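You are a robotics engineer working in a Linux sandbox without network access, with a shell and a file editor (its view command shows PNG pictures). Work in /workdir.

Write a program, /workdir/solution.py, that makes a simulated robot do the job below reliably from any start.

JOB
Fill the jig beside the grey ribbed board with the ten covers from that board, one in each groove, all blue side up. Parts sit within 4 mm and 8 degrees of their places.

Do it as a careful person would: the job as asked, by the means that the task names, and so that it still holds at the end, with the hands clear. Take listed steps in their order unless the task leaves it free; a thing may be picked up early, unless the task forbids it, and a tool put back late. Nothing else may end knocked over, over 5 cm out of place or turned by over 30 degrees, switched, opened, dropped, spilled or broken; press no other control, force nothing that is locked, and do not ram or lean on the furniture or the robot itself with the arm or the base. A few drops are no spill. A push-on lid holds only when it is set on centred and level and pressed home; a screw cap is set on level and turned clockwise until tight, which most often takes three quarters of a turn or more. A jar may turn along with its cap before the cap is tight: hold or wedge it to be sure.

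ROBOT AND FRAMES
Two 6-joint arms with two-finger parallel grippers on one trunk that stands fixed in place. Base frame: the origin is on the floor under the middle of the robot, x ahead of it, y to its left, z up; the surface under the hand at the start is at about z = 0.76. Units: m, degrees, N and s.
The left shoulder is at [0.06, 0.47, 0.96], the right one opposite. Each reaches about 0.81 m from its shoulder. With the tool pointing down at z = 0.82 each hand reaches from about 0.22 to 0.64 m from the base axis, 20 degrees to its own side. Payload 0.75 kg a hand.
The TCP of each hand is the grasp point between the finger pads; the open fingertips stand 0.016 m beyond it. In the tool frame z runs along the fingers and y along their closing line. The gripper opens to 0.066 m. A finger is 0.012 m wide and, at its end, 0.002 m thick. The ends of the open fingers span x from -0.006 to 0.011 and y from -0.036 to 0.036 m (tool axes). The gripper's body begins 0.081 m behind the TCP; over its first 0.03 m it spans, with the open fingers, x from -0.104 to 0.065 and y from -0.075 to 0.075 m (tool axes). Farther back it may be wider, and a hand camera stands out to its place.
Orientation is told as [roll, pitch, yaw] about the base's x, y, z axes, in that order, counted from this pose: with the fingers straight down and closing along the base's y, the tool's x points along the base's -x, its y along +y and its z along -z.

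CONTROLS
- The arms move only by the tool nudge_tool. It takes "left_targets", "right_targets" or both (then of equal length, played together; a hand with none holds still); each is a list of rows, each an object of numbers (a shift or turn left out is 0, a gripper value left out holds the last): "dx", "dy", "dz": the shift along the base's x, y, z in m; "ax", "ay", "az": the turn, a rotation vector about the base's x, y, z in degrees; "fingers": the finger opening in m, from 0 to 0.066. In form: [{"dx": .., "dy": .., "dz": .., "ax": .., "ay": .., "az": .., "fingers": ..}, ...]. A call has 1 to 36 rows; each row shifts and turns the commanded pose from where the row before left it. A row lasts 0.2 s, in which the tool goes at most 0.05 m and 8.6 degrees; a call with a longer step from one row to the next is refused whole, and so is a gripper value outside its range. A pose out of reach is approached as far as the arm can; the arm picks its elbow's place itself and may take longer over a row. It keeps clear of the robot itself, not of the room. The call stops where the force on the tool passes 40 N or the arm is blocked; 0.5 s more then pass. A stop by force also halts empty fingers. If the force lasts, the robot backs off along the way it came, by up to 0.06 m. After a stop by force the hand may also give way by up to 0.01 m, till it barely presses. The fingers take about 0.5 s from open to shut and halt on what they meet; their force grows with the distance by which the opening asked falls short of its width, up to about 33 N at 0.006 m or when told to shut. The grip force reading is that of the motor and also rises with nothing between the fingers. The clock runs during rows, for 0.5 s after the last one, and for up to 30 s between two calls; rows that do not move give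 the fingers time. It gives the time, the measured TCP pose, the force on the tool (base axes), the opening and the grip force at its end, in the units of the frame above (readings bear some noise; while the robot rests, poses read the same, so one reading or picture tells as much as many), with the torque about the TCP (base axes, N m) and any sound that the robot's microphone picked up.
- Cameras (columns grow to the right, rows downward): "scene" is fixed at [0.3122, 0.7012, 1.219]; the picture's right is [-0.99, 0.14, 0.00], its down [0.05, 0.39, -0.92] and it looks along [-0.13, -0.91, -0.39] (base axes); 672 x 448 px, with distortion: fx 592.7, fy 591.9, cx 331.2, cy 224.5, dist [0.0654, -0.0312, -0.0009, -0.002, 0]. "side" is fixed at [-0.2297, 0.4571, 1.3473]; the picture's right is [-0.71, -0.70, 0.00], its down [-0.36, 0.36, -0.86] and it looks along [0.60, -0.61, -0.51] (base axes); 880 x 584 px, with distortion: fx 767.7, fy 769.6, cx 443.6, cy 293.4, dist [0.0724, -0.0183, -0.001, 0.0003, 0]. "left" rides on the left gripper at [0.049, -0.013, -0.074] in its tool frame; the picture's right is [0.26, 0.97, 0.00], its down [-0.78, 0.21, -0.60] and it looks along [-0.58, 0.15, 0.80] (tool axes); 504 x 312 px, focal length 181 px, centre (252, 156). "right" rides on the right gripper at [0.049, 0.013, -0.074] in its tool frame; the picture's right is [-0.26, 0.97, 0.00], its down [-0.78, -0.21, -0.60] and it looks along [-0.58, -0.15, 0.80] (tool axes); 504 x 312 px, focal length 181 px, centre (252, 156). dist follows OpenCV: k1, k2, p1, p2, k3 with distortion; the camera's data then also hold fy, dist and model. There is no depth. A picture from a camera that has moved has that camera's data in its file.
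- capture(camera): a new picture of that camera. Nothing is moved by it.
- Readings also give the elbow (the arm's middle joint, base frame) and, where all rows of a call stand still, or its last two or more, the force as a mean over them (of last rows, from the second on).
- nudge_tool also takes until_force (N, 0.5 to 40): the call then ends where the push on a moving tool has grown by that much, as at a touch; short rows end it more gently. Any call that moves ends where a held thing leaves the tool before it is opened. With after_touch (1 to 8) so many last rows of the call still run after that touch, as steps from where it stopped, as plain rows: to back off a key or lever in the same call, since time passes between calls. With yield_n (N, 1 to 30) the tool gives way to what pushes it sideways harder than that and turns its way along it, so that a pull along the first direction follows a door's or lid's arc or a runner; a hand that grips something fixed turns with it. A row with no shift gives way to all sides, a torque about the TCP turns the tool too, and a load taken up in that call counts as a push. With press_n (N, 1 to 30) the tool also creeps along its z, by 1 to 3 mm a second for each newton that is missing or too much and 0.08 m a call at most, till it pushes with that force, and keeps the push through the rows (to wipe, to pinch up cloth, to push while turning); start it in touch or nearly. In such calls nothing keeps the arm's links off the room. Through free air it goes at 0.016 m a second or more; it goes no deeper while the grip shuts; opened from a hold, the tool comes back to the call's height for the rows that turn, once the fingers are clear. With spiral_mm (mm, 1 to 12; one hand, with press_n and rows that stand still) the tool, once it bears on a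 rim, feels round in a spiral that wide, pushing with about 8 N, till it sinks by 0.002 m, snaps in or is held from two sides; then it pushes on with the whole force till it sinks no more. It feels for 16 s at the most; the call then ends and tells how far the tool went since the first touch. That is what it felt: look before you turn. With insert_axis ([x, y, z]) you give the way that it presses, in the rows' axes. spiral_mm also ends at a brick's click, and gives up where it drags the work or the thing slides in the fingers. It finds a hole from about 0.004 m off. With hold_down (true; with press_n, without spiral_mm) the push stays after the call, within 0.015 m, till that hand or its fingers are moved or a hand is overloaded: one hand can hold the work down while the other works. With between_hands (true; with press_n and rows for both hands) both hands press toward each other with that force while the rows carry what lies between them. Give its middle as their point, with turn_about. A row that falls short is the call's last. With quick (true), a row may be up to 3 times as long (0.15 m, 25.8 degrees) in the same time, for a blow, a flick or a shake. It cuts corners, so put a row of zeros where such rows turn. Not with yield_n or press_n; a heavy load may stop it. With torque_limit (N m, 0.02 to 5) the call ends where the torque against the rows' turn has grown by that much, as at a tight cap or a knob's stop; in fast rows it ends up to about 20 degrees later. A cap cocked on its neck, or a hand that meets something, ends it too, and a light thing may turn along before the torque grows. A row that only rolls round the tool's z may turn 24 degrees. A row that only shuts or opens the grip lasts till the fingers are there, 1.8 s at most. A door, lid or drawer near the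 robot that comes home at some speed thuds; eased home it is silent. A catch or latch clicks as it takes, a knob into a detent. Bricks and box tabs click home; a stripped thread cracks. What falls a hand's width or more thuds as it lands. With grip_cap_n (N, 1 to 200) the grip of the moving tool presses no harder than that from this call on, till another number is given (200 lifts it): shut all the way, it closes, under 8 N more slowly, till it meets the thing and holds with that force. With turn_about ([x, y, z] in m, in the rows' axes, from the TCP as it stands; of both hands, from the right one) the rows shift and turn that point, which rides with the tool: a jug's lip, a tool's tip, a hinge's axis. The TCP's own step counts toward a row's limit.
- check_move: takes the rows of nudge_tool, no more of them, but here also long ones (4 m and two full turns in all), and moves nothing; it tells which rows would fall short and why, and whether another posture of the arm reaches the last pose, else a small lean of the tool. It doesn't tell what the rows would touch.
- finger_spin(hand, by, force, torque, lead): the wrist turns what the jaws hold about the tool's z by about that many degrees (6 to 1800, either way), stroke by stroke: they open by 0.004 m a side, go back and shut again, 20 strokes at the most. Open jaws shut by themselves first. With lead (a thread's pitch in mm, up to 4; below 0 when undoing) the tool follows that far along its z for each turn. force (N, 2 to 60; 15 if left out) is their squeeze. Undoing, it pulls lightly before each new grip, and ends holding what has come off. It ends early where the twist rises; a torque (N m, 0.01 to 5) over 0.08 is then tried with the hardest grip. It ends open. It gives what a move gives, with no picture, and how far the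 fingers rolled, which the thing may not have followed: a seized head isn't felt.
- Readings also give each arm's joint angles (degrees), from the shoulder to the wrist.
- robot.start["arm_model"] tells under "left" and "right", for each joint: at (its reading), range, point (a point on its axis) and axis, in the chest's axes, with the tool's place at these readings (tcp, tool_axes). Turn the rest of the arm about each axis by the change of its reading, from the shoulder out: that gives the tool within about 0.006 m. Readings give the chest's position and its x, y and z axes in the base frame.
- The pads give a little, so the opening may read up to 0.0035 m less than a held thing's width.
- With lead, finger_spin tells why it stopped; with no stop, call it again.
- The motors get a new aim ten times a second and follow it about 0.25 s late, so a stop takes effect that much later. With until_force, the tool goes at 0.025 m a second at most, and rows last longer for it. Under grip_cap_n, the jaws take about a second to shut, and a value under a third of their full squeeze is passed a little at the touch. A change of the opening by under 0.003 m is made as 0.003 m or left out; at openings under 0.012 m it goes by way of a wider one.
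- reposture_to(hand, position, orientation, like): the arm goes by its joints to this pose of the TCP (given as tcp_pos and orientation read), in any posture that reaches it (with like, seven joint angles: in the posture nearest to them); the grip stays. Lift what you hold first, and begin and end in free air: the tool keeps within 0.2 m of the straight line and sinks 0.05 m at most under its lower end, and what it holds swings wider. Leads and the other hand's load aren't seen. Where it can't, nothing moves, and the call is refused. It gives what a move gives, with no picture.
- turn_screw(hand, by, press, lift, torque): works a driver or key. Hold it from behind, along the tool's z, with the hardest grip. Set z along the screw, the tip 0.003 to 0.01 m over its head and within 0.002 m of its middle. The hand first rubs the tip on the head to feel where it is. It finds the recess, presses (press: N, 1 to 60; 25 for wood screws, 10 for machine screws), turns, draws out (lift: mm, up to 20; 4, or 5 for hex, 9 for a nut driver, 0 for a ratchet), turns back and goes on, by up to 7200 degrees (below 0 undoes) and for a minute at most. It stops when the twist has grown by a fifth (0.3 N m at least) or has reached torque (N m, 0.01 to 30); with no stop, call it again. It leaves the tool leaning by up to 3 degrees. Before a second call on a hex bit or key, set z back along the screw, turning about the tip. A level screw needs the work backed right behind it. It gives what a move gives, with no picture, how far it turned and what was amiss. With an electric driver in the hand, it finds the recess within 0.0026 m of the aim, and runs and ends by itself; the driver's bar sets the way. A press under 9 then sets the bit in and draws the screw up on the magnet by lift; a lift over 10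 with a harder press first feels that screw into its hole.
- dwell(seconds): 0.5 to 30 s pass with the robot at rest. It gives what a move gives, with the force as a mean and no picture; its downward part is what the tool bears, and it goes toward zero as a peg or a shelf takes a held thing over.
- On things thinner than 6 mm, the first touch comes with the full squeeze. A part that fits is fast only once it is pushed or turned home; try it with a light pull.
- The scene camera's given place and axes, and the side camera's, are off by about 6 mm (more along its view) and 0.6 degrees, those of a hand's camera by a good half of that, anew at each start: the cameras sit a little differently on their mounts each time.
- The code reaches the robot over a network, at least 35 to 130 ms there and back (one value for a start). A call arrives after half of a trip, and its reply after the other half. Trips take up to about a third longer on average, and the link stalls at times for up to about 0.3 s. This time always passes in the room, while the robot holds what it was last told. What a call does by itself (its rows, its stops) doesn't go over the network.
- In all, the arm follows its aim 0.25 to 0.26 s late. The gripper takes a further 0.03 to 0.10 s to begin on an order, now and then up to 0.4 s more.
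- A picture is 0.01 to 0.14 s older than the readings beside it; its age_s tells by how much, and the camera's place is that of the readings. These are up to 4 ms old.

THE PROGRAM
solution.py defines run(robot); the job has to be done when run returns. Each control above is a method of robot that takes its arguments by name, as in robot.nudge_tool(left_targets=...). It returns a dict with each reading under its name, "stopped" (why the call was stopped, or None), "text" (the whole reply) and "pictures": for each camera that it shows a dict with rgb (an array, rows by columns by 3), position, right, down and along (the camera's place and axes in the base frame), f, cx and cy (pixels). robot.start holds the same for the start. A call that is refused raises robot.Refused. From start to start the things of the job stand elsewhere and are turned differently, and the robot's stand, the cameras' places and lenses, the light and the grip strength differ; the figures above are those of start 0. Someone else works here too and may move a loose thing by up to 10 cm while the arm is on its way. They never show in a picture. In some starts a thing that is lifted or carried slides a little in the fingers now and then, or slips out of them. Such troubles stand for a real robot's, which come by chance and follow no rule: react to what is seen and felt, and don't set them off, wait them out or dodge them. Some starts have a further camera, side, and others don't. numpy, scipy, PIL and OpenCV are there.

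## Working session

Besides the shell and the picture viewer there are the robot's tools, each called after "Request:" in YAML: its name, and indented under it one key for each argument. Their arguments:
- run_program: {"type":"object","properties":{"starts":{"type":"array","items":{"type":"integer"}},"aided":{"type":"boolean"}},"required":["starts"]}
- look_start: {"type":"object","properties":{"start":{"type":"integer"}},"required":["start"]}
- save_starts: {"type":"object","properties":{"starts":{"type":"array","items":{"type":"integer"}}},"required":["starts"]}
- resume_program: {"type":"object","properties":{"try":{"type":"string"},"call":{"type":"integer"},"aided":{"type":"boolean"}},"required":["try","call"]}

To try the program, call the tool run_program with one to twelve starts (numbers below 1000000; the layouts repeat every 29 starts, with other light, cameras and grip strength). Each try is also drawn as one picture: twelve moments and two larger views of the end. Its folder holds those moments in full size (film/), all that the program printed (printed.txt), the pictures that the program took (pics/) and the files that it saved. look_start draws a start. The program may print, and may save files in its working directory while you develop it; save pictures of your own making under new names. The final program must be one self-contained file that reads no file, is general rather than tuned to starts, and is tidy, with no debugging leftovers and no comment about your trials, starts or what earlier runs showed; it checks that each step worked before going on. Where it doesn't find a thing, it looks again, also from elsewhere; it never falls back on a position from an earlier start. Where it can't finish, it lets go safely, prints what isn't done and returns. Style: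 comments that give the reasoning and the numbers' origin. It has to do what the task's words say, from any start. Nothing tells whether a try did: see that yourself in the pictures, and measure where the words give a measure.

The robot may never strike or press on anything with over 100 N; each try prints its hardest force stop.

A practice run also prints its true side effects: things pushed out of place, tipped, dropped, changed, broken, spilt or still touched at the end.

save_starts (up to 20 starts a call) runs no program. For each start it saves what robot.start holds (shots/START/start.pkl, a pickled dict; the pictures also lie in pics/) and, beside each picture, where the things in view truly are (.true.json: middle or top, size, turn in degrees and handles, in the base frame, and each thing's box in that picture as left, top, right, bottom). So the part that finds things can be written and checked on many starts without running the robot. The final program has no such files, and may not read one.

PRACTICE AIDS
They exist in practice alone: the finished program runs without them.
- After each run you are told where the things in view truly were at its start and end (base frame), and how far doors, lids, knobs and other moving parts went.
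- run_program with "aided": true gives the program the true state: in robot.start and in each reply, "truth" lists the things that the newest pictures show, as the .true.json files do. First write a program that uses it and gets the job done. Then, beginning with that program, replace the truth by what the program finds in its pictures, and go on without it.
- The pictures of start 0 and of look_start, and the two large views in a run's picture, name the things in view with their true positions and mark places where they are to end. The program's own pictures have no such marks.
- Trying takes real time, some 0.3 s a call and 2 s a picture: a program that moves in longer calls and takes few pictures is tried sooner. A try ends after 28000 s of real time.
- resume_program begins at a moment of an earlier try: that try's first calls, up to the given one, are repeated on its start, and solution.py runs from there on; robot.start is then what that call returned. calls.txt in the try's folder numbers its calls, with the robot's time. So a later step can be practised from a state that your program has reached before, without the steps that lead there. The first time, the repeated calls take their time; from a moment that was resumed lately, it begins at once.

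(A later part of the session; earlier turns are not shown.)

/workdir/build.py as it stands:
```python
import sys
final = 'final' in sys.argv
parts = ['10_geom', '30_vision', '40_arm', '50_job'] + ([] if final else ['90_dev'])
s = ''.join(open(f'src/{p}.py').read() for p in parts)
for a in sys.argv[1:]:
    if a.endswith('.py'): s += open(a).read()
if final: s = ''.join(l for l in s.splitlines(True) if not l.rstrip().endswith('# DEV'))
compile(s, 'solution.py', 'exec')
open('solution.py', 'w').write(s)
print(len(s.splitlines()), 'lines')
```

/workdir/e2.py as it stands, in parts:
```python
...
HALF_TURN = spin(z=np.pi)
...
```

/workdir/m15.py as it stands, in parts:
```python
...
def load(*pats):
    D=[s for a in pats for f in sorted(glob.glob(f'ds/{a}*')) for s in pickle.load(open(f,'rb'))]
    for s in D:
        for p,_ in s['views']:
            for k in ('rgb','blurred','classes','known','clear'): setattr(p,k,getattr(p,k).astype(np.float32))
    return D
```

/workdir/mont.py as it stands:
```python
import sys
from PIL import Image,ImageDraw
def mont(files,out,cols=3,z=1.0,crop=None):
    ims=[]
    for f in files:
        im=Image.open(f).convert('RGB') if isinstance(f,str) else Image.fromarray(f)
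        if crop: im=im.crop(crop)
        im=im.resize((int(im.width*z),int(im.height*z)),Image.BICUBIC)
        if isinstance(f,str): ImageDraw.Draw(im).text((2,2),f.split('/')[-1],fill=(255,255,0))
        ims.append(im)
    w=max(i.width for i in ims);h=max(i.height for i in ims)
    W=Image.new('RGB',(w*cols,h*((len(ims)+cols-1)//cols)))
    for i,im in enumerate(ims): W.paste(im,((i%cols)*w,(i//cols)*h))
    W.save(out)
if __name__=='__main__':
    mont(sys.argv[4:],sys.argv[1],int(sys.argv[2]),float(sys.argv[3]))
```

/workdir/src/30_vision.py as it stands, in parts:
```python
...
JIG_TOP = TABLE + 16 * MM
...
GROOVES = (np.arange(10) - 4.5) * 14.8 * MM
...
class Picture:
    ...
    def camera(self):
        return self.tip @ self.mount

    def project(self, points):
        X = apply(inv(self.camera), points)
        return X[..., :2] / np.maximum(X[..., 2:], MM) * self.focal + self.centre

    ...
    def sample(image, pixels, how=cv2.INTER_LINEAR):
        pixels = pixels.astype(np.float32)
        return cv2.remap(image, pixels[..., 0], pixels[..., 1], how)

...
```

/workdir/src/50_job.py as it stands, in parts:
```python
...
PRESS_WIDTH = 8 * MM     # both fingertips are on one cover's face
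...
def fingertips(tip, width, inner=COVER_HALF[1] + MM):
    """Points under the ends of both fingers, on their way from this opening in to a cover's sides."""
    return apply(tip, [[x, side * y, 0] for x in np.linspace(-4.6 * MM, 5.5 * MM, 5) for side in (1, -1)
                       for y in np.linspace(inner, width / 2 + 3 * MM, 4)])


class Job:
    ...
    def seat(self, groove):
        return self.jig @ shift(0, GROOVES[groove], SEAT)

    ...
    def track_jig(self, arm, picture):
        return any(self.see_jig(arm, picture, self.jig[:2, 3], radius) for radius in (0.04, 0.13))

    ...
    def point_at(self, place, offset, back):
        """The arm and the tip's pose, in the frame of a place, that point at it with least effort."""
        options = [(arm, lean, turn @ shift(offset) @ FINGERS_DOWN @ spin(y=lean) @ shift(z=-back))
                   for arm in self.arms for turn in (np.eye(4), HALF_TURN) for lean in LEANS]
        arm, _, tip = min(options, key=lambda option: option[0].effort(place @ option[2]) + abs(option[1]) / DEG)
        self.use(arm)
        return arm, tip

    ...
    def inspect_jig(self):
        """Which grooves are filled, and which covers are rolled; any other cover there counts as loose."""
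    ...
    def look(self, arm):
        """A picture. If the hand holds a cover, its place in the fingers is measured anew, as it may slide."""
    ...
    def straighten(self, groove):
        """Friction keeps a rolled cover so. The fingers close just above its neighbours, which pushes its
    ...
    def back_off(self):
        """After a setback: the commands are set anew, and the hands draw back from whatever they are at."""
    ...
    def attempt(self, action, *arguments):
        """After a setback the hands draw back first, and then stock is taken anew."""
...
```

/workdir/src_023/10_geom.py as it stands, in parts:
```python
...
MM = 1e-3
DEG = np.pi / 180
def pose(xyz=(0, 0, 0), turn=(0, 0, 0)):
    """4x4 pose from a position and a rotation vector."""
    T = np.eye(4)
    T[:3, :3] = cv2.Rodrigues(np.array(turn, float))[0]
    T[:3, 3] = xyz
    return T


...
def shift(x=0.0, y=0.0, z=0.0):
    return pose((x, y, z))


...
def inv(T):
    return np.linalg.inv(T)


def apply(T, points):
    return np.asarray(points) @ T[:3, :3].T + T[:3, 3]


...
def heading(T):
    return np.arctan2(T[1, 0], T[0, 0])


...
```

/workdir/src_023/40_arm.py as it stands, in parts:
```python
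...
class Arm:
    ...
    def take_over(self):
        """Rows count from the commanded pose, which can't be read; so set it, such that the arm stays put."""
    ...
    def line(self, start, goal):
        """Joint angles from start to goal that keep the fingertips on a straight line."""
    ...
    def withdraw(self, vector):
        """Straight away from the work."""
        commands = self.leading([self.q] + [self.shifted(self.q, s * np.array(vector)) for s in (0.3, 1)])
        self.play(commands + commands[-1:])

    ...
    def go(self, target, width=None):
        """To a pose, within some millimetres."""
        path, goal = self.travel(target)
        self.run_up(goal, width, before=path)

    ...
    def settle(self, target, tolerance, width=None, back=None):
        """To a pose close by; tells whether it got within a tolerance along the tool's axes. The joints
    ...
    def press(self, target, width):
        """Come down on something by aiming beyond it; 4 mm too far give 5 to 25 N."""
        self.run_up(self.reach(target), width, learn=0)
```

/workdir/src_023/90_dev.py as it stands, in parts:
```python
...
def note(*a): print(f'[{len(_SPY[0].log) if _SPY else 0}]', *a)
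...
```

```bash
cd /workdir && rm ds/015*; cat > m20.py <<'E'
"""all true rolls of covers in grooves over aided runs (stable = seen in a capture)"""
from dv import *
import glob,collections
for d in sorted(glob.glob('runs/0[12]*')):
    try: st,log=pickle.load(open(d+'/log.pkl','rb'))
    except Exception: continue
    jig=None;seen=collections.OrderedDict()
    for i,(n,kw,r) in enumerate(log):
        tr=r.get('truth') or []
        for t in tr:
            if 'number eight' in t['name']: jig=pose((*t['centre'][:2],JIG_TOP),(0,0,t['yaw']*DEG))
        if n!='capture' or jig is None: continue
        for t in tr:
            if 'moulded' not in t['name']: continue
            x,y,z=apply(inv(jig),t['centre'])/MM;a=(t['yaw']-heading(jig)/DEG+90)%180-90
            if abs(x)<5 and abs(y)<75 and z<2.5 and abs(a)<4 and 2<t['tilt']<60:
                seen.setdefault((int(np.abs(GROOVES/MM-y).argmin()),t['tilt']),[]).append(i+1)
    if seen: print(d[5:],[(g,a,v[0],v[-1]) for (g,a),v in seen.items()])
E
python3 m20.py | cut -c1-250
```

```text
012_start0 [(8, 18, 53, 261)]
013_start3 [(5, 20, 103, 209), (4, 28, 121, 131), (4, 13, 133, 133)]
014_start3 [(0, 7, 260, 260), (1, 32, 263, 332)]
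015_start2 [(9, 14, 75, 254)]
015_start5 [(7, 6, 122, 122)]
015_start6 [(8, 26, 84, 312)]
015_start7 [(9, 7, 112, 112), (9, 6, 177, 177)]
018_start6 [(8, 26, 5, 13)]
019_start2 [(9, 4, 26, 26), (9, 27, 43, 57), (2, 9, 270, 286)]
019_start4 [(0, 3, 21, 21)]
019_start6 [(0, 4, 22, 22), (8, 5, 450, 450)]
019_start7 [(0, 5, 28, 28), (0, 20, 50, 64), (0, 19, 71, 78)]
019_start8 [(6, 3, 28, 44), (5, 4, 70, 70), (5, 10, 76, 88), (9, 15, 147, 147), (9, 36, 150, 168)]
019_start9 [(6, 36, 103, 161), (6, 35, 168, 315)]
020_start9 [(6, 36, 12, 19)]
021_start21 [(4, 19, 99, 107)]
023_start1 [(1, 17, 127, 137)]
023_start11 [(7, 3, 61, 61), (6, 9, 323, 441)]
023_start14 [(5, 23, 90, 102)]
023_start16 [(9, 5, 47, 47), (0, 5, 229, 312), (1, 11, 360, 510), (5, 23, 433, 448)]
023_start3 [(4, 12, 278, 297)]
024_start2 [(4, 18, 463, 463)]
```

```bash
cd /workdir && cat > x11.py <<'E'

def _run(robot):
    job = Job(robot); rng = robot.rng
    for arm in job.arms: arm.take_over()
    while not job.done and job.setbacks < 8:
        job.attempt(job.step)
    note('FILLED', job.done)
    if not job.done: return
    def tilts():
        for n, kw, r in robot.log[::-1]:
            tr = r.get('truth') or []
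            J = [t for t in tr if 'number eight' in t['name']]
            if J:
                jig = pose(J[0]['centre'], (0, 0, J[0]['yaw'] * DEG))
                if jig[:3, 0] @ job.jig[:3, 0] < 0: jig = jig @ HALF_TURN
                out = np.zeros(10)
                for t in tr:
                    p = apply(inv(jig), t['centre'])
                    if 'moulded' in t['name'] and abs(p[0]) < .02 and abs(p[1]) < .08: out[np.abs(GROOVES - p[1]).argmin()] = t['tilt']
                return out
    for k in range(10):
        try:
            T = tilts()
            todo = [(g, 0) for g in np.flatnonzero(T > 13)] + [(g, rng.choice([-1, 1])) for g in rng.permutation(np.flatnonzero(T < 5))[:4]]
            for g, side in sorted(todo):
                if side == 0: job.straighten(g); continue
                arm, tip = job.point_at(job.seat(g), 0, 0)
                tip = shift(z=-fingertips(tip, PRESS_WIDTH)[:, 2].min()) @ tip
                arm.go(job.seat(g) @ shift(0, side * 4.5 * MM, 10 * MM) @ tip, 0.0)
                job.track_jig(arm, arm.look())
                d = rng.uniform(.3, 1.6)
                arm.settle(job.seat(g) @ shift(0, side * 4.5 * MM, 3 * MM) @ tip, [3 * MM, .6 * MM, .6 * MM])
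                arm.press(job.seat(g) @ shift(0, side * 4.5 * MM, (.3 - d) * MM) @ tip, 0.0)
                arm.withdraw([0, 0, 10 * MM])
                note('POKE', g, side, round(d, 1))
            job.inspect_jig(); note('TILTS', tilts())
        except Setback as e:
            print(e); job.back_off()
E
python3 build.py x11.py
```

```text
1690 lines
```

Request:
run_program:
  starts: [16,27,8,20]
  aided: true

```text
start 16: the program ran to its end; ended at 1007 s after 369 calls; force stops 0; side effects: none; picture: runs/025_start16/film.png
truly, at the start (base frame, m): grooved jig number eight middle [0.351, -0.101, 0.768], turned -175.0 degrees; moulded cover middle [0.322, 0.153, 0.773], turned -89.0 degrees; moulded cover middle [0.319, 0.078, 0.773], turned -88.0 degrees; moulded cover middle [0.361, 0.151, 0.773], turned -95.0 degrees; moulded cover middle [0.358, 0.075, 0.773], turned -91.0 degrees; moulded cover middle [0.4, 0.151, 0.773], turned -91.0 degrees; moulded cover middle [0.396, 0.072, 0.773], turned -88.0 degrees; moulded cover middle [0.439, 0.149, 0.773], turned -94.0 degrees; moulded cover middle [0.435, 0.07, 0.773], turned -86.0 degrees; moulded cover middle [0.478, 0.145, 0.773], turned -99.0 degrees; moulded cover middle [0.474, 0.068, 0.773], turned -98.0 degrees; ribbed board middle [0.398, 0.112, 0.765], turned -93.0 degrees; roller wheel middle [0.56, 0.05, 0.775], turned to 0.4 degrees (shut 0.0, open 360.0); hand roller middle [0.56, 0.112, 0.772], turned -90.0 degrees; press lever middle [0.659, -0.17, 1.078], turned to -0.0 degrees (shut 0.0, open 80.0); press ram middle [0.67, -0.13, 0.875], slid to 0.0 (shut 0.0, open 0.028)
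truly, at the end (base frame, m): 
truly, parts that move: roller wheel turns from 0 (shut) to 360 (open) degrees: 0.4 at the start, 0.4 to 0.4 on the way, 0.4 at the end; press lever turns from 0 (shut) to 80 (open) degrees: -0 at the start, -0 to -0 on the way, -0 at the end; press ram slides from 0 (shut) to 28 (open) mm: 0 at the start, 0 to 0 on the way, 0 at the end; clear key slides from 0 (shut) to 2 (open) mm: -0 at the start, -0 to -0 on the way, -0 at the end; plus-one key slides from 0 (shut) to 2 (open) mm: -0 at the start, -0 to -0 on the way, -0 at the end

start 27: the program ran to its end; ended at 1690 s after 664 calls; force stops 0; side effects: none; picture: runs/025_start27/film.png
truly, at the start (base frame, m): grooved jig number eight middle [0.442, -0.091, 0.768], turned -81.0 degrees; moulded cover middle [0.292, 0.124, 0.773], turned -84.0 degrees; moulded cover middle [0.295, 0.049, 0.773], turned -84.0 degrees; moulded cover middle [0.331, 0.126, 0.773], turned -90.0 degrees; moulded cover middle [0.334, 0.049, 0.773], turned -87.0 degrees; moulded cover middle [0.37, 0.129, 0.773], turned -86.0 degrees; moulded cover middle [0.373, 0.05, 0.773], turned -83.0 degrees; moulded cover middle [0.409, 0.13, 0.773], turned -89.0 degrees; moulded cover middle [0.412, 0.051, 0.773], turned -81.0 degrees; moulded cover middle [0.448, 0.129, 0.773], turned -94.0 degrees; moulded cover middle [0.451, 0.052, 0.773], turned -93.0 degrees; ribbed board middle [0.371, 0.089, 0.765], turned -88.0 degrees; roller wheel middle [0.56, 0.0, 0.775], turned to 0.4 degrees (shut 0.0, open 360.0); press ram middle [0.67, -0.18, 0.875], slid to 0.0 (shut 0.0, open 0.028); press lever middle [0.659, -0.22, 1.078], turned to -0.0 degrees (shut 0.0, open 80.0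); hand roller middle [0.56, 0.062, 0.772], turned -90.0 degrees
truly, at the end (base frame, m): grooved jig number eight middle [0.442, -0.091, 0.768], turned -81.0 degrees; moulded cover middle [0.405, -0.098, 0.776], turned -80.0 degrees; moulded cover middle [0.376, -0.105, 0.776], turned -80.0 degrees; moulded cover middle [0.434, -0.093, 0.776], turned -81.0 degrees; moulded cover middle [0.507, -0.08, 0.776], turned -80.0 degrees; moulded cover middle [0.464, -0.09, 0.776], turned -81.0 degrees; moulded cover middle [0.391, -0.102, 0.776], turned -80.0 degrees; moulded cover middle [0.493, -0.083, 0.776], turned -80.0 degrees; moulded cover middle [0.42, -0.095, 0.776], turned -81.0 degrees; moulded cover middle [0.478, -0.086, 0.776], turned -81.0 degrees; moulded cover middle [0.45, -0.092, 0.776], turned -80.0 degrees; roller wheel middle [0.56, 0.0, 0.775], turned to 0.4 degrees (shut 0.0, open 360.0); hand roller middle [0.56, 0.062, 0.772], turned -90.0 degrees; press ram middle [0.67, -0.18, 0.875], slid to 0.0 (shut 0.0, open 0.028); ribbed board middle [0.371, 0.089, 0.765], turned -88.0 degrees; clear key middle [0.66, 0.078, 0.786], slid to -0.0 (shut 0.0, open 0.002)
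truly, parts that move: roller wheel turns from 0 (shut) to 360 (open) degrees: 0.4 at the start, 0.4 to 0.4 on the way, 0.4 at the end; press ram slides from 0 (shut) to 28 (open) mm: 0 at the start, 0 to 0 on the way, 0 at the end; press lever turns from 0 (shut) to 80 (open) degrees: -0 at the start, -0 to -0 on the way, -0 at the end; clear key slides from 0 (shut) to 2 (open) mm: -0 at the start, -0 to -0 on the way, -0 at the end; plus-one key slides from 0 (shut) to 2 (open) mm: -0 at the start, -0 to -0 on the way, -0 at the end

start 8: the program ran to its end; ended at 1752 s after 675 calls; force stops 0; side effects: none; picture: runs/025_start8/film.png
truly, at the start (base frame, m): grooved jig number eight middle [0.345, -0.155, 0.768], turned 75.0 degrees; moulded cover middle [0.261, 0.072, 0.773], turned -93.0 degrees; moulded cover middle [0.252, -0.002, 0.773], turned -92.0 degrees; moulded cover middle [0.299, 0.068, 0.773], turned -99.0 degrees; moulded cover middle [0.29, -0.009, 0.773], turned -95.0 degrees; moulded cover middle [0.338, 0.065, 0.773], turned -95.0 degrees; moulded cover middle [0.329, -0.014, 0.773], turned -92.0 degrees; moulded cover middle [0.377, 0.06, 0.773], turned -98.0 degrees; moulded cover middle [0.368, -0.018, 0.773], turned -90.0 degrees; moulded cover middle [0.416, 0.054, 0.773], turned -103.0 degrees; moulded cover middle [0.407, -0.023, 0.773], turned -102.0 degrees; ribbed board middle [0.334, 0.026, 0.765], turned -97.0 degrees; plastic cover middle [0.498, 0.23, 0.776], turned -90.0 degrees; plastic cover middle [0.513, 0.231, 0.776], turned -90.0 degrees; hand roller middle [0.51, 0.012, 0.772], turned -90.0 degrees; plastic cover middle [0.528, 0.23, 0.776], turned -90.0 degrees
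truly, at the end (base frame, m): grooved jig number eight middle [0.345, -0.155, 0.768], turned 75.0 degrees; moulded cover middle [0.295, -0.144, 0.776], turned -105.0 degrees; moulded cover middle [0.323, -0.151, 0.776], turned -105.0 degrees; moulded cover middle [0.366, -0.162, 0.776], turned -105.0 degrees; moulded cover middle [0.409, -0.174, 0.776], turned -105.0 degrees; moulded cover middle [0.309, -0.145, 0.776], turned -105.0 degrees; moulded cover middle [0.338, -0.152, 0.776], turned -105.0 degrees; moulded cover middle [0.394, -0.17, 0.776], turned -105.0 degrees; moulded cover middle [0.281, -0.137, 0.776], turned 75.0 degrees; moulded cover middle [0.381, -0.167, 0.776], turned -105.0 degrees; moulded cover middle [0.351, -0.16, 0.776], turned -105.0 degrees; ribbed board middle [0.333, 0.025, 0.765], turned -97.0 degrees; roller wheel middle [0.51, -0.05, 0.775], turned to 0.4 degrees (shut 0.0, open 360.0); hand roller middle [0.51, 0.012, 0.772], turned -90.0 degrees; press ram middle [0.62, -0.23, 0.875], slid to 0.0 (shut 0.0, open 0.028); plastic cover middle [0.499, 0.394, 0.776], turned -94.0 degrees
truly, parts that move: press lever turns from 0 (shut) to 80 (open) degrees: -0 at the start, -0 to -0 on the way, -0 at the end; roller wheel turns from 0 (shut) to 360 (open) degrees: 0.4 at the start, 0.4 to 0.4 on the way, 0.4 at the end; press ram slides from 0 (shut) to 28 (open) mm: 0 at the start, 0 to 0 on the way, 0 at the end; clear key slides from 0 (shut) to 2 (open) mm: -0 at the start, -0 to -0 on the way, -0 at the end; plus-one key slides from 0 (shut) to 2 (open) mm: -0 at the start, -0 to -0 on the way, -0 at the end

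start 20: the program ran to its end; ended at 1666 s after 682 calls; force stops 0; side effects: none; picture: runs/025_start20/film.png
truly, at the start (base frame, m): grooved jig number eight middle [0.341, -0.199, 0.768], turned -76.0 degrees; moulded cover middle [0.267, 0.011, 0.773], turned -90.0 degrees; moulded cover middle [0.262, -0.064, 0.773], turned -89.0 degrees; moulded cover middle [0.306, 0.009, 0.773], turned -95.0 degrees; moulded cover middle [0.301, -0.068, 0.773], turned -92.0 degrees; moulded cover middle [0.345, 0.009, 0.773], turned -92.0 degrees; moulded cover middle [0.34, -0.071, 0.773], turned -88.0 degrees; moulded cover middle [0.384, 0.007, 0.773], turned -94.0 degrees; moulded cover middle [0.379, -0.072, 0.773], turned -87.0 degrees; moulded cover middle [0.422, 0.002, 0.773], turned -99.0 degrees; moulded cover middle [0.418, -0.075, 0.773], turned -98.0 degrees; ribbed board middle [0.342, -0.031, 0.765], turned -93.0 degrees; press lever middle [0.609, -0.27, 1.078], turned to -0.0 degrees (shut 0.0, open 80.0); hand roller middle [0.51, 0.012, 0.772], turned -90.0 degrees; roller wheel middle [0.51, -0.05, 0.775], turned to 0.4 degrees (shut 0.0, open 360.0); press ram middle [0.62, -0.23, 0.875], slid to 0.0 (shut 0.0, open 0.028)
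truly, at the end (base frame, m): grooved jig number eight middle [0.341, -0.199, 0.768], turned -76.0 degrees; moulded cover middle [0.319, -0.206, 0.776], turned -75.0 degrees; moulded cover middle [0.275, -0.217, 0.776], turned -76.0 degrees; moulded cover middle [0.348, -0.198, 0.776], turned -76.0 degrees; moulded cover middle [0.391, -0.188, 0.776], turned 104.0 degrees; moulded cover middle [0.363, -0.195, 0.776], turned -75.0 degrees; moulded cover middle [0.291, -0.214, 0.776], turned -75.0 degrees; moulded cover middle [0.405, -0.183, 0.776], turned -76.0 degrees; moulded cover middle [0.305, -0.208, 0.776], turned -75.0 degrees; moulded cover middle [0.377, -0.191, 0.776], turned 105.0 degrees; moulded cover middle [0.334, -0.203, 0.776], turned -75.0 degrees; ribbed board middle [0.34, -0.029, 0.765], turned -94.0 degrees; roller wheel middle [0.51, -0.05, 0.775], turned to 0.4 degrees (shut 0.0, open 360.0); press ram middle [0.62, -0.23, 0.875], slid to 0.0 (shut 0.0, open 0.028); hand roller middle [0.51, 0.012, 0.772], turned -90.0 degrees; plastic cover middle [0.499, 0.394, 0.776], turned -94.0 degrees
truly, parts that move: press lever turns from 0 (shut) to 80 (open) degrees: -0 at the start, -0 to -0 on the way, -0 at the end; roller wheel turns from 0 (shut) to 360 (open) degrees: 0.4 at the start, 0.4 to 0.4 on the way, 0.4 at the end; press ram slides from 0 (shut) to 28 (open) mm: 0 at the start, 0 to 0 on the way, 0 at the end; clear key slides from 0 (shut) to 2 (open) mm: -0 at the start, -0 to -0 on the way, -0 at the end; plus-one key slides from 0 (shut) to 2 (open) mm: -0 at the start, -0 to -0 on the way, -0 at the end
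```

```bash
cd /workdir; for s in 16 27 8 20; do echo == $s; grep -E "FILLED|TILTS|Setback|Error|^the|^a | filled" runs/025_start$s/printed.txt | sed -e 's/filled \[[01 ]*\]//' | cut -c1-130; done
```

```text
== 16
Setback: the left hand has lost its cover.
[33]   askew [] rolls [0. 0. 0. 0. 0. 0. 0. 0. 0. 0.]
Setback: the fingers don't close on a cover.
[88]   askew [] rolls [-0.3  0.   0.   0.   0.   0.   0.   0.   0.   0. ]
Setback: the left hand has lost its cover.
[164]   askew [] rolls [ 0.   1.2  0.   0.   0.   0.   0.   0.   0.  -0.7]
Setback: the right hand has lost its cover.
[190]   askew [] rolls [ 0.  -2.6  0.   0.   0.   0.   0.   0.   0.  -1.5]
Setback: the jig isn't where it was.
[217]   askew [] rolls [ 0.  -1.7  0.   0.   0.   0.   0.   0.   0.   0. ]
Setback: a cover isn't where it was.
[248]   askew [] rolls [ 0.   2.   0.   0.   0.   0.   0.   0.  -2.7  0. ]
Setback: a cover may not lie level in its groove.
[287]   askew [] rolls [-0.1  0.   0.   0.   0.   0.   0.   0.  -1.8  0. ]
[311]   askew [] rolls [ 0.4  0.   0.   0.   0.   0.   0.   0.  -1.9  0. ]
[348]   askew [] rolls [ 0.4  0.   0.   0.   0.   0.   0.   0.  -2.1  0. ]
Setback: the right hand has lost its cover.
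[369] FILLED False
== 27
[279]   askew [] rolls [ 3.6  1.5  0.6  1.1 -0.2  4.9  1.4  0.2 -4.5 -6.5]
[279] FILLED True
[308]   askew [0] rolls [ 0.  -6.4 -1.1  2.4  0.8  4.9  0.   1.2 -3.  -5.8]
[308] TILTS [ 0. 17.  0.  0.  0.  0.  0.  0.  0.  0.]
[358]   askew [8] rolls [  2.   -0.    0.7   3.3   1.8  -2.5  -0.3  -1.8 -21.6  -5.9]
[358] TILTS [0. 0. 0. 0. 0. 0. 0. 0. 0. 0.]
[394]   askew [9] rolls [ 1.3 -0.5 -1.6  1.7  1.2 -3.  -0.2 -3.5 -3.5 -8. ]
[394] TILTS [0. 0. 0. 0. 0. 0. 0. 0. 0. 0.]
[428]   askew [] rolls [ 0.9 -0.2 -1.1  2.5  1.8 -2.1  0.  -2.4 -2.3 -5.3]
[428] TILTS [0. 0. 0. 0. 0. 0. 0. 0. 0. 0.]
[465]   askew [] rolls [ 0.6 -0.5 -2.1  2.4  0.6 -2.3  0.8 -2.5 -1.  -6.4]
[465] TILTS [0. 0. 0. 0. 0. 0. 0. 0. 0. 0.]
[504]   askew [] rolls [ 1.3 -0.3 -1.7  1.1  1.6 -2.3 -3.6 -2.6 -3.6 -5.4]
[504] TILTS [0. 0. 0. 0. 0. 0. 0. 0. 0. 0.]
[540]   askew [] rolls [ 2.1 -1.  -2.   2.8 -0.7 -2.6 -3.3 -2.9 -2.3 -7.2]
[540] TILTS [0. 0. 0. 0. 0. 0. 0. 0. 0. 0.]
[578]   askew [5] rolls [ 1.7 -0.6 -1.5  3.   1.2  0.  -3.8 -2.7 -2.5 -6. ]
[578] TILTS [ 0.  0.  0.  0.  0. 17.  0.  0.  0.  0.]
[630]   askew [] rolls [ 1.2 -1.4 -2.2  1.5 -1.5  0.6 -3.  -2.7 -1.9 -7. ]
[630] TILTS [0. 0. 0. 0. 0. 0. 0. 0. 0. 0.]
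[664]   askew [] rolls [ 1.1 -0.9 -1.2  3.4 -0.7  4.1  2.7 -1.2 -0.9 -6.9]
[664] TILTS [0. 0. 0. 0. 0. 0. 0. 0. 0. 0.]
== 8
[316]   askew [] rolls [ 2.3  1.   1.9  1.  -0.4 -4.7 -3.6 -1.3 -3.7 -2.2]
[316] FILLED True
[352]   askew [] rolls [ 2.7  0.4  1.3  2.3 -1.5 -5.4 -4.7 -1.5 -2.7 -3.4]
[352] TILTS [0. 0. 0. 0. 0. 0. 0. 0. 0. 0.]
[387]   askew [4] rolls [  2.4   2.3   2.3  -2.3 -16.9  -6.8  -4.3  -0.8  -2.   -3.1]
[387] TILTS [ 0.  0.  0.  0. 13.  0.  0.  0.  0.  0.]
[418]   askew [4] rolls [  1.9   1.3   2.5  -2.9 -16.3  -1.8  -4.6  -1.5  -2.3  -2.7]
[418] TILTS [ 0.  0.  0.  0. 12.  0.  0.  0.  0.  0.]
[453]   askew [4] rolls [  5.6   2.6   3.6  -5.6 -16.3  -1.5  -5.1  -1.3  -3.2  -6.1]
[453] TILTS [ 0.  0.  0.  0. 12.  0.  0.  0.  0.  0.]
[488]   askew [0 4] rolls [ 15.3   3.5   4.4   2.4 -15.2  -2.4  -5.2  -1.4  -2.5  -4.4]
[488] TILTS [16.  0.  0.  0. 12.  0.  0.  0.  0.  0.]
[536]   askew [] rolls [ 2.6  4.9  4.2  2.9 -0.3 -1.2 -6.2 -3.1 -3.  -4.4]
[536] TILTS [0. 0. 0. 0. 0. 0. 0. 0. 0. 0.]
[570]   askew [] rolls [ 2.8  4.4  3.6  2.4 -0.8 -1.1 -4.5 -4.1 -3.4 -5. ]
[570] TILTS [0. 0. 0. 0. 0. 0. 0. 0. 0. 0.]
[599]   askew [] rolls [ 2.8  4.9  2.9  2.6 -1.  -0.7 -3.1 -4.5 -4.3 -1. ]
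[599] TILTS [0. 0. 0. 0. 0. 0. 0. 0. 0. 0.]
[628]   askew [3] rolls [ 3.1  6.3 -0.6 21.4  5.  -1.9 -4.1 -4.6 -5.1 -2.2]
[628] TILTS [ 0.  0.  0. 22.  0.  0.  0.  0.  0.  0.]
[675]   askew [] rolls [ 2.8  5.5  0.3 -2.9  1.3 -1.4 -4.3 -4.4 -4.9 -1.8]
[675] TILTS [0. 0. 0. 0. 0. 0. 0. 0. 0. 0.]
== 20
Setback: the right hand has lost its cover.
[144]   askew [] rolls [1.1 1.  0.6 0.4 2.4 2.  1.5 0.  0.  0. ]
Setback: the left hand has lost its cover.
[182]   askew [] rolls [1.8 1.4 1.7 1.1 2.9 3.9 0.6 1.4 0.  0. ]
Setback: the left hand has lost its cover.
[213]   askew [] rolls [0.2 0.8 0.5 0.8 2.7 4.  0.6 1.3 0.  0. ]
Setback: the second hand didn't close on the cover.
[321]   askew [] rolls [ 1.6  1.5  1.1  0.8  2.6  3.3 -0.2 -1.2  2.8  0. ]
Setback: the left hand has lost its cover.
[347]   askew [] rolls [ 0.5  1.   1.   0.4  2.6  4.1  0.2 -0.8  3.4  0. ]
[371]   askew [] rolls [ 1.2  1.1  1.5  0.6  3.5  5.   0.7 -0.4  1.3  0.1]
[371] FILLED True
[400]   askew [] rolls [ 0.3  1.6  0.9  0.7  5.2  4.7  0.7 -0.1  0.8  0.4]
[400] TILTS [0. 0. 0. 0. 0. 0. 0. 0. 0. 0.]
[430]   askew [] rolls [ 0.9  0.1  2.7 -1.1  5.5  3.6  0.2 -0.1  0.3 -1.9]
[430] TILTS [ 0.  0. 14.  0.  0.  0.  0.  0.  0.  0.]
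[468]   askew [0] rolls [-10.7  -0.3   3.7   0.8   4.4   3.3  -0.7  -0.1   0.3  -1.5]
[468] TILTS [13.  0.  0.  0.  0.  0.  0.  0.  0.  0.]
[500]   askew [0] rolls [-13.   -1.1   2.9   0.1   2.2   1.5  -1.3  -0.7   0.8  -2.1]
[500] TILTS [12.  0.  0.  0.  0.  0.  0.  0.  0.  0.]
[529]   askew [0] rolls [-9.6 -1.6  2.5  0.4  3.1  2.5 -1.2 -0.2  1.  -2.2]
[529] TILTS [12.  0.  0.  0.  0.  0.  0.  0.  0.  0.]
[557]   askew [0] rolls [-9.1 -1.8  2.1 -0.9  2.6  1.  -3.1 -1.   0.6 -2.3]
[557] TILTS [12.  0.  0.  0.  0.  0.  0.  0.  0.  0.]
[588]   askew [0] rolls [-8.7 -1.3  2.6  0.2  0.9 -2.5 -1.6 -0.2 -1.8 -1.6]
[588] TILTS [12.  0.  0.  0.  0.  0.  0.  0.  0.  0.]
[622]   askew [0] rolls [-8.  -1.3  2.4 -0.2 -0.2 -2.7 -1.7  1.2 -2.  -1.6]
[622] TILTS [11.  0.  0.  0.  0.  0.  0.  0.  0.  0.]
[653]   askew [0] rolls [-8.1 -1.7  2.5  0.   1.1 -2.4 -0.2  1.3 -2.1 -1.1]
[653] TILTS [11.  0.  0.  0.  0.  0.  0.  0.  0.  0.]
[682]   askew [] rolls [-6.7 -1.6  2.8 -0.2  0.6 -2.8 -0.1  0.6 -2.5 -1.7]
[682] TILTS [11.  0.  0.  0.  0.  0.  0.  0.  0.  0.]
```

```bash
cd /workdir && (python3 m15.py 025_start16 025_start27 > ds1.txt 2>&1 & python3 m15.py 025_start8 025_start20 > ds2.txt 2>&1; wait); cat ds1.txt ds2.txt; cat > m21.py <<'E'
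from m15 import *
D=[s for s in load('025_start27','025_start8','025_start20','023_start16') if ((s['covers'][:,4]>8)&(s['covers'][:,4]<20)).any()]
print(len(D));ims=[]
for s in [D[i] for i in (0,1,2,7,8,-3)]:
    C=s['covers'];C=C[(C[:,4]>5)&(C[:,4]<60)];print(s['name'],s['pic'],C.round(1).tolist(),[apply(inv(J),p.camera[:3,3]).round(3).tolist() for p,J in s['views']])
    for p,J in s['views']:
        x,y=np.meshgrid(np.arange(-22,22,1)*MM,np.arange(-78,78,.3)*MM,indexing='ij')
        px=p.project(apply(J@shift(z=2*MM),np.dstack([x,y,0*x])))
        a=p.sample(p.raw.astype(np.float32),px,cv2.INTER_CUBIC);k=p.sample(p.known,px)>.99
        prof=(a*k[...,None]).sum(0)/np.maximum(k.sum(0),1)[:,None]
        im=np.full((170,len(prof),3),255,np.uint8);im[:30]=prof.clip(0,255)[None]
        for g in GROOVES/MM+7.4: cv2.line(im,(int((g+78)/.3),30),(int((g+78)/.3),170),(220,220,220))
        for c in C: cv2.putText(im,str(int(c[4])),(int((c[1]+78)/.3)-10,20),0,.5,(0,0,0),1)
        for ch,col in ((0,(255,0,0)),(2,(0,0,255))): cv2.polylines(im,[np.c_[np.arange(len(prof)),168-prof[:,ch]*.52].astype(np.int32)],False,col,1,cv2.LINE_AA)
        ims.append(im)
mont(ims,'v/a.png',cols=3,z=1)
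E
python3 m21.py
```

```text
runs/025_start16 7
runs/025_start27 11
runs/025_start8 11
runs/025_start20 16
18
025_start27 85 [[0.6, -53.8, 1.0, 0.0, 17.0]] [[-0.027, 0.015, 0.189], [-0.028, -0.027, 0.132], [-0.029, 0.055, 0.128]]
025_start27 137 [[1.8, 4.8, 1.0, 0.0, 17.0]] [[-0.025, 0.015, 0.191], [-0.027, -0.026, 0.134], [-0.031, 0.056, 0.128]]
025_start8 102 [[-1.8, -8.8, 0.0, 0.0, 13.0]] [[0.023, -0.008, 0.194], [0.029, -0.05, 0.134], [-0.026, 0.048, 0.135]]
025_start20 123 [[1.5, -68.4, 0.0, 0.0, 13.0]] [[-0.025, 0.013, 0.186], [-0.028, -0.026, 0.128], [-0.029, 0.053, 0.125]]
025_start20 130 [[1.5, -68.4, 0.0, 0.0, 12.0]] [[-0.024, 0.012, 0.188], [-0.028, -0.026, 0.127], [-0.028, 0.054, 0.125]]
023_start16 100 [[-1.1, 53.1, 0.0, 0.0, 11.0]] [[0.028, -0.01, 0.195], [0.033, -0.055, 0.133], [0.029, 0.024, 0.133]]
```

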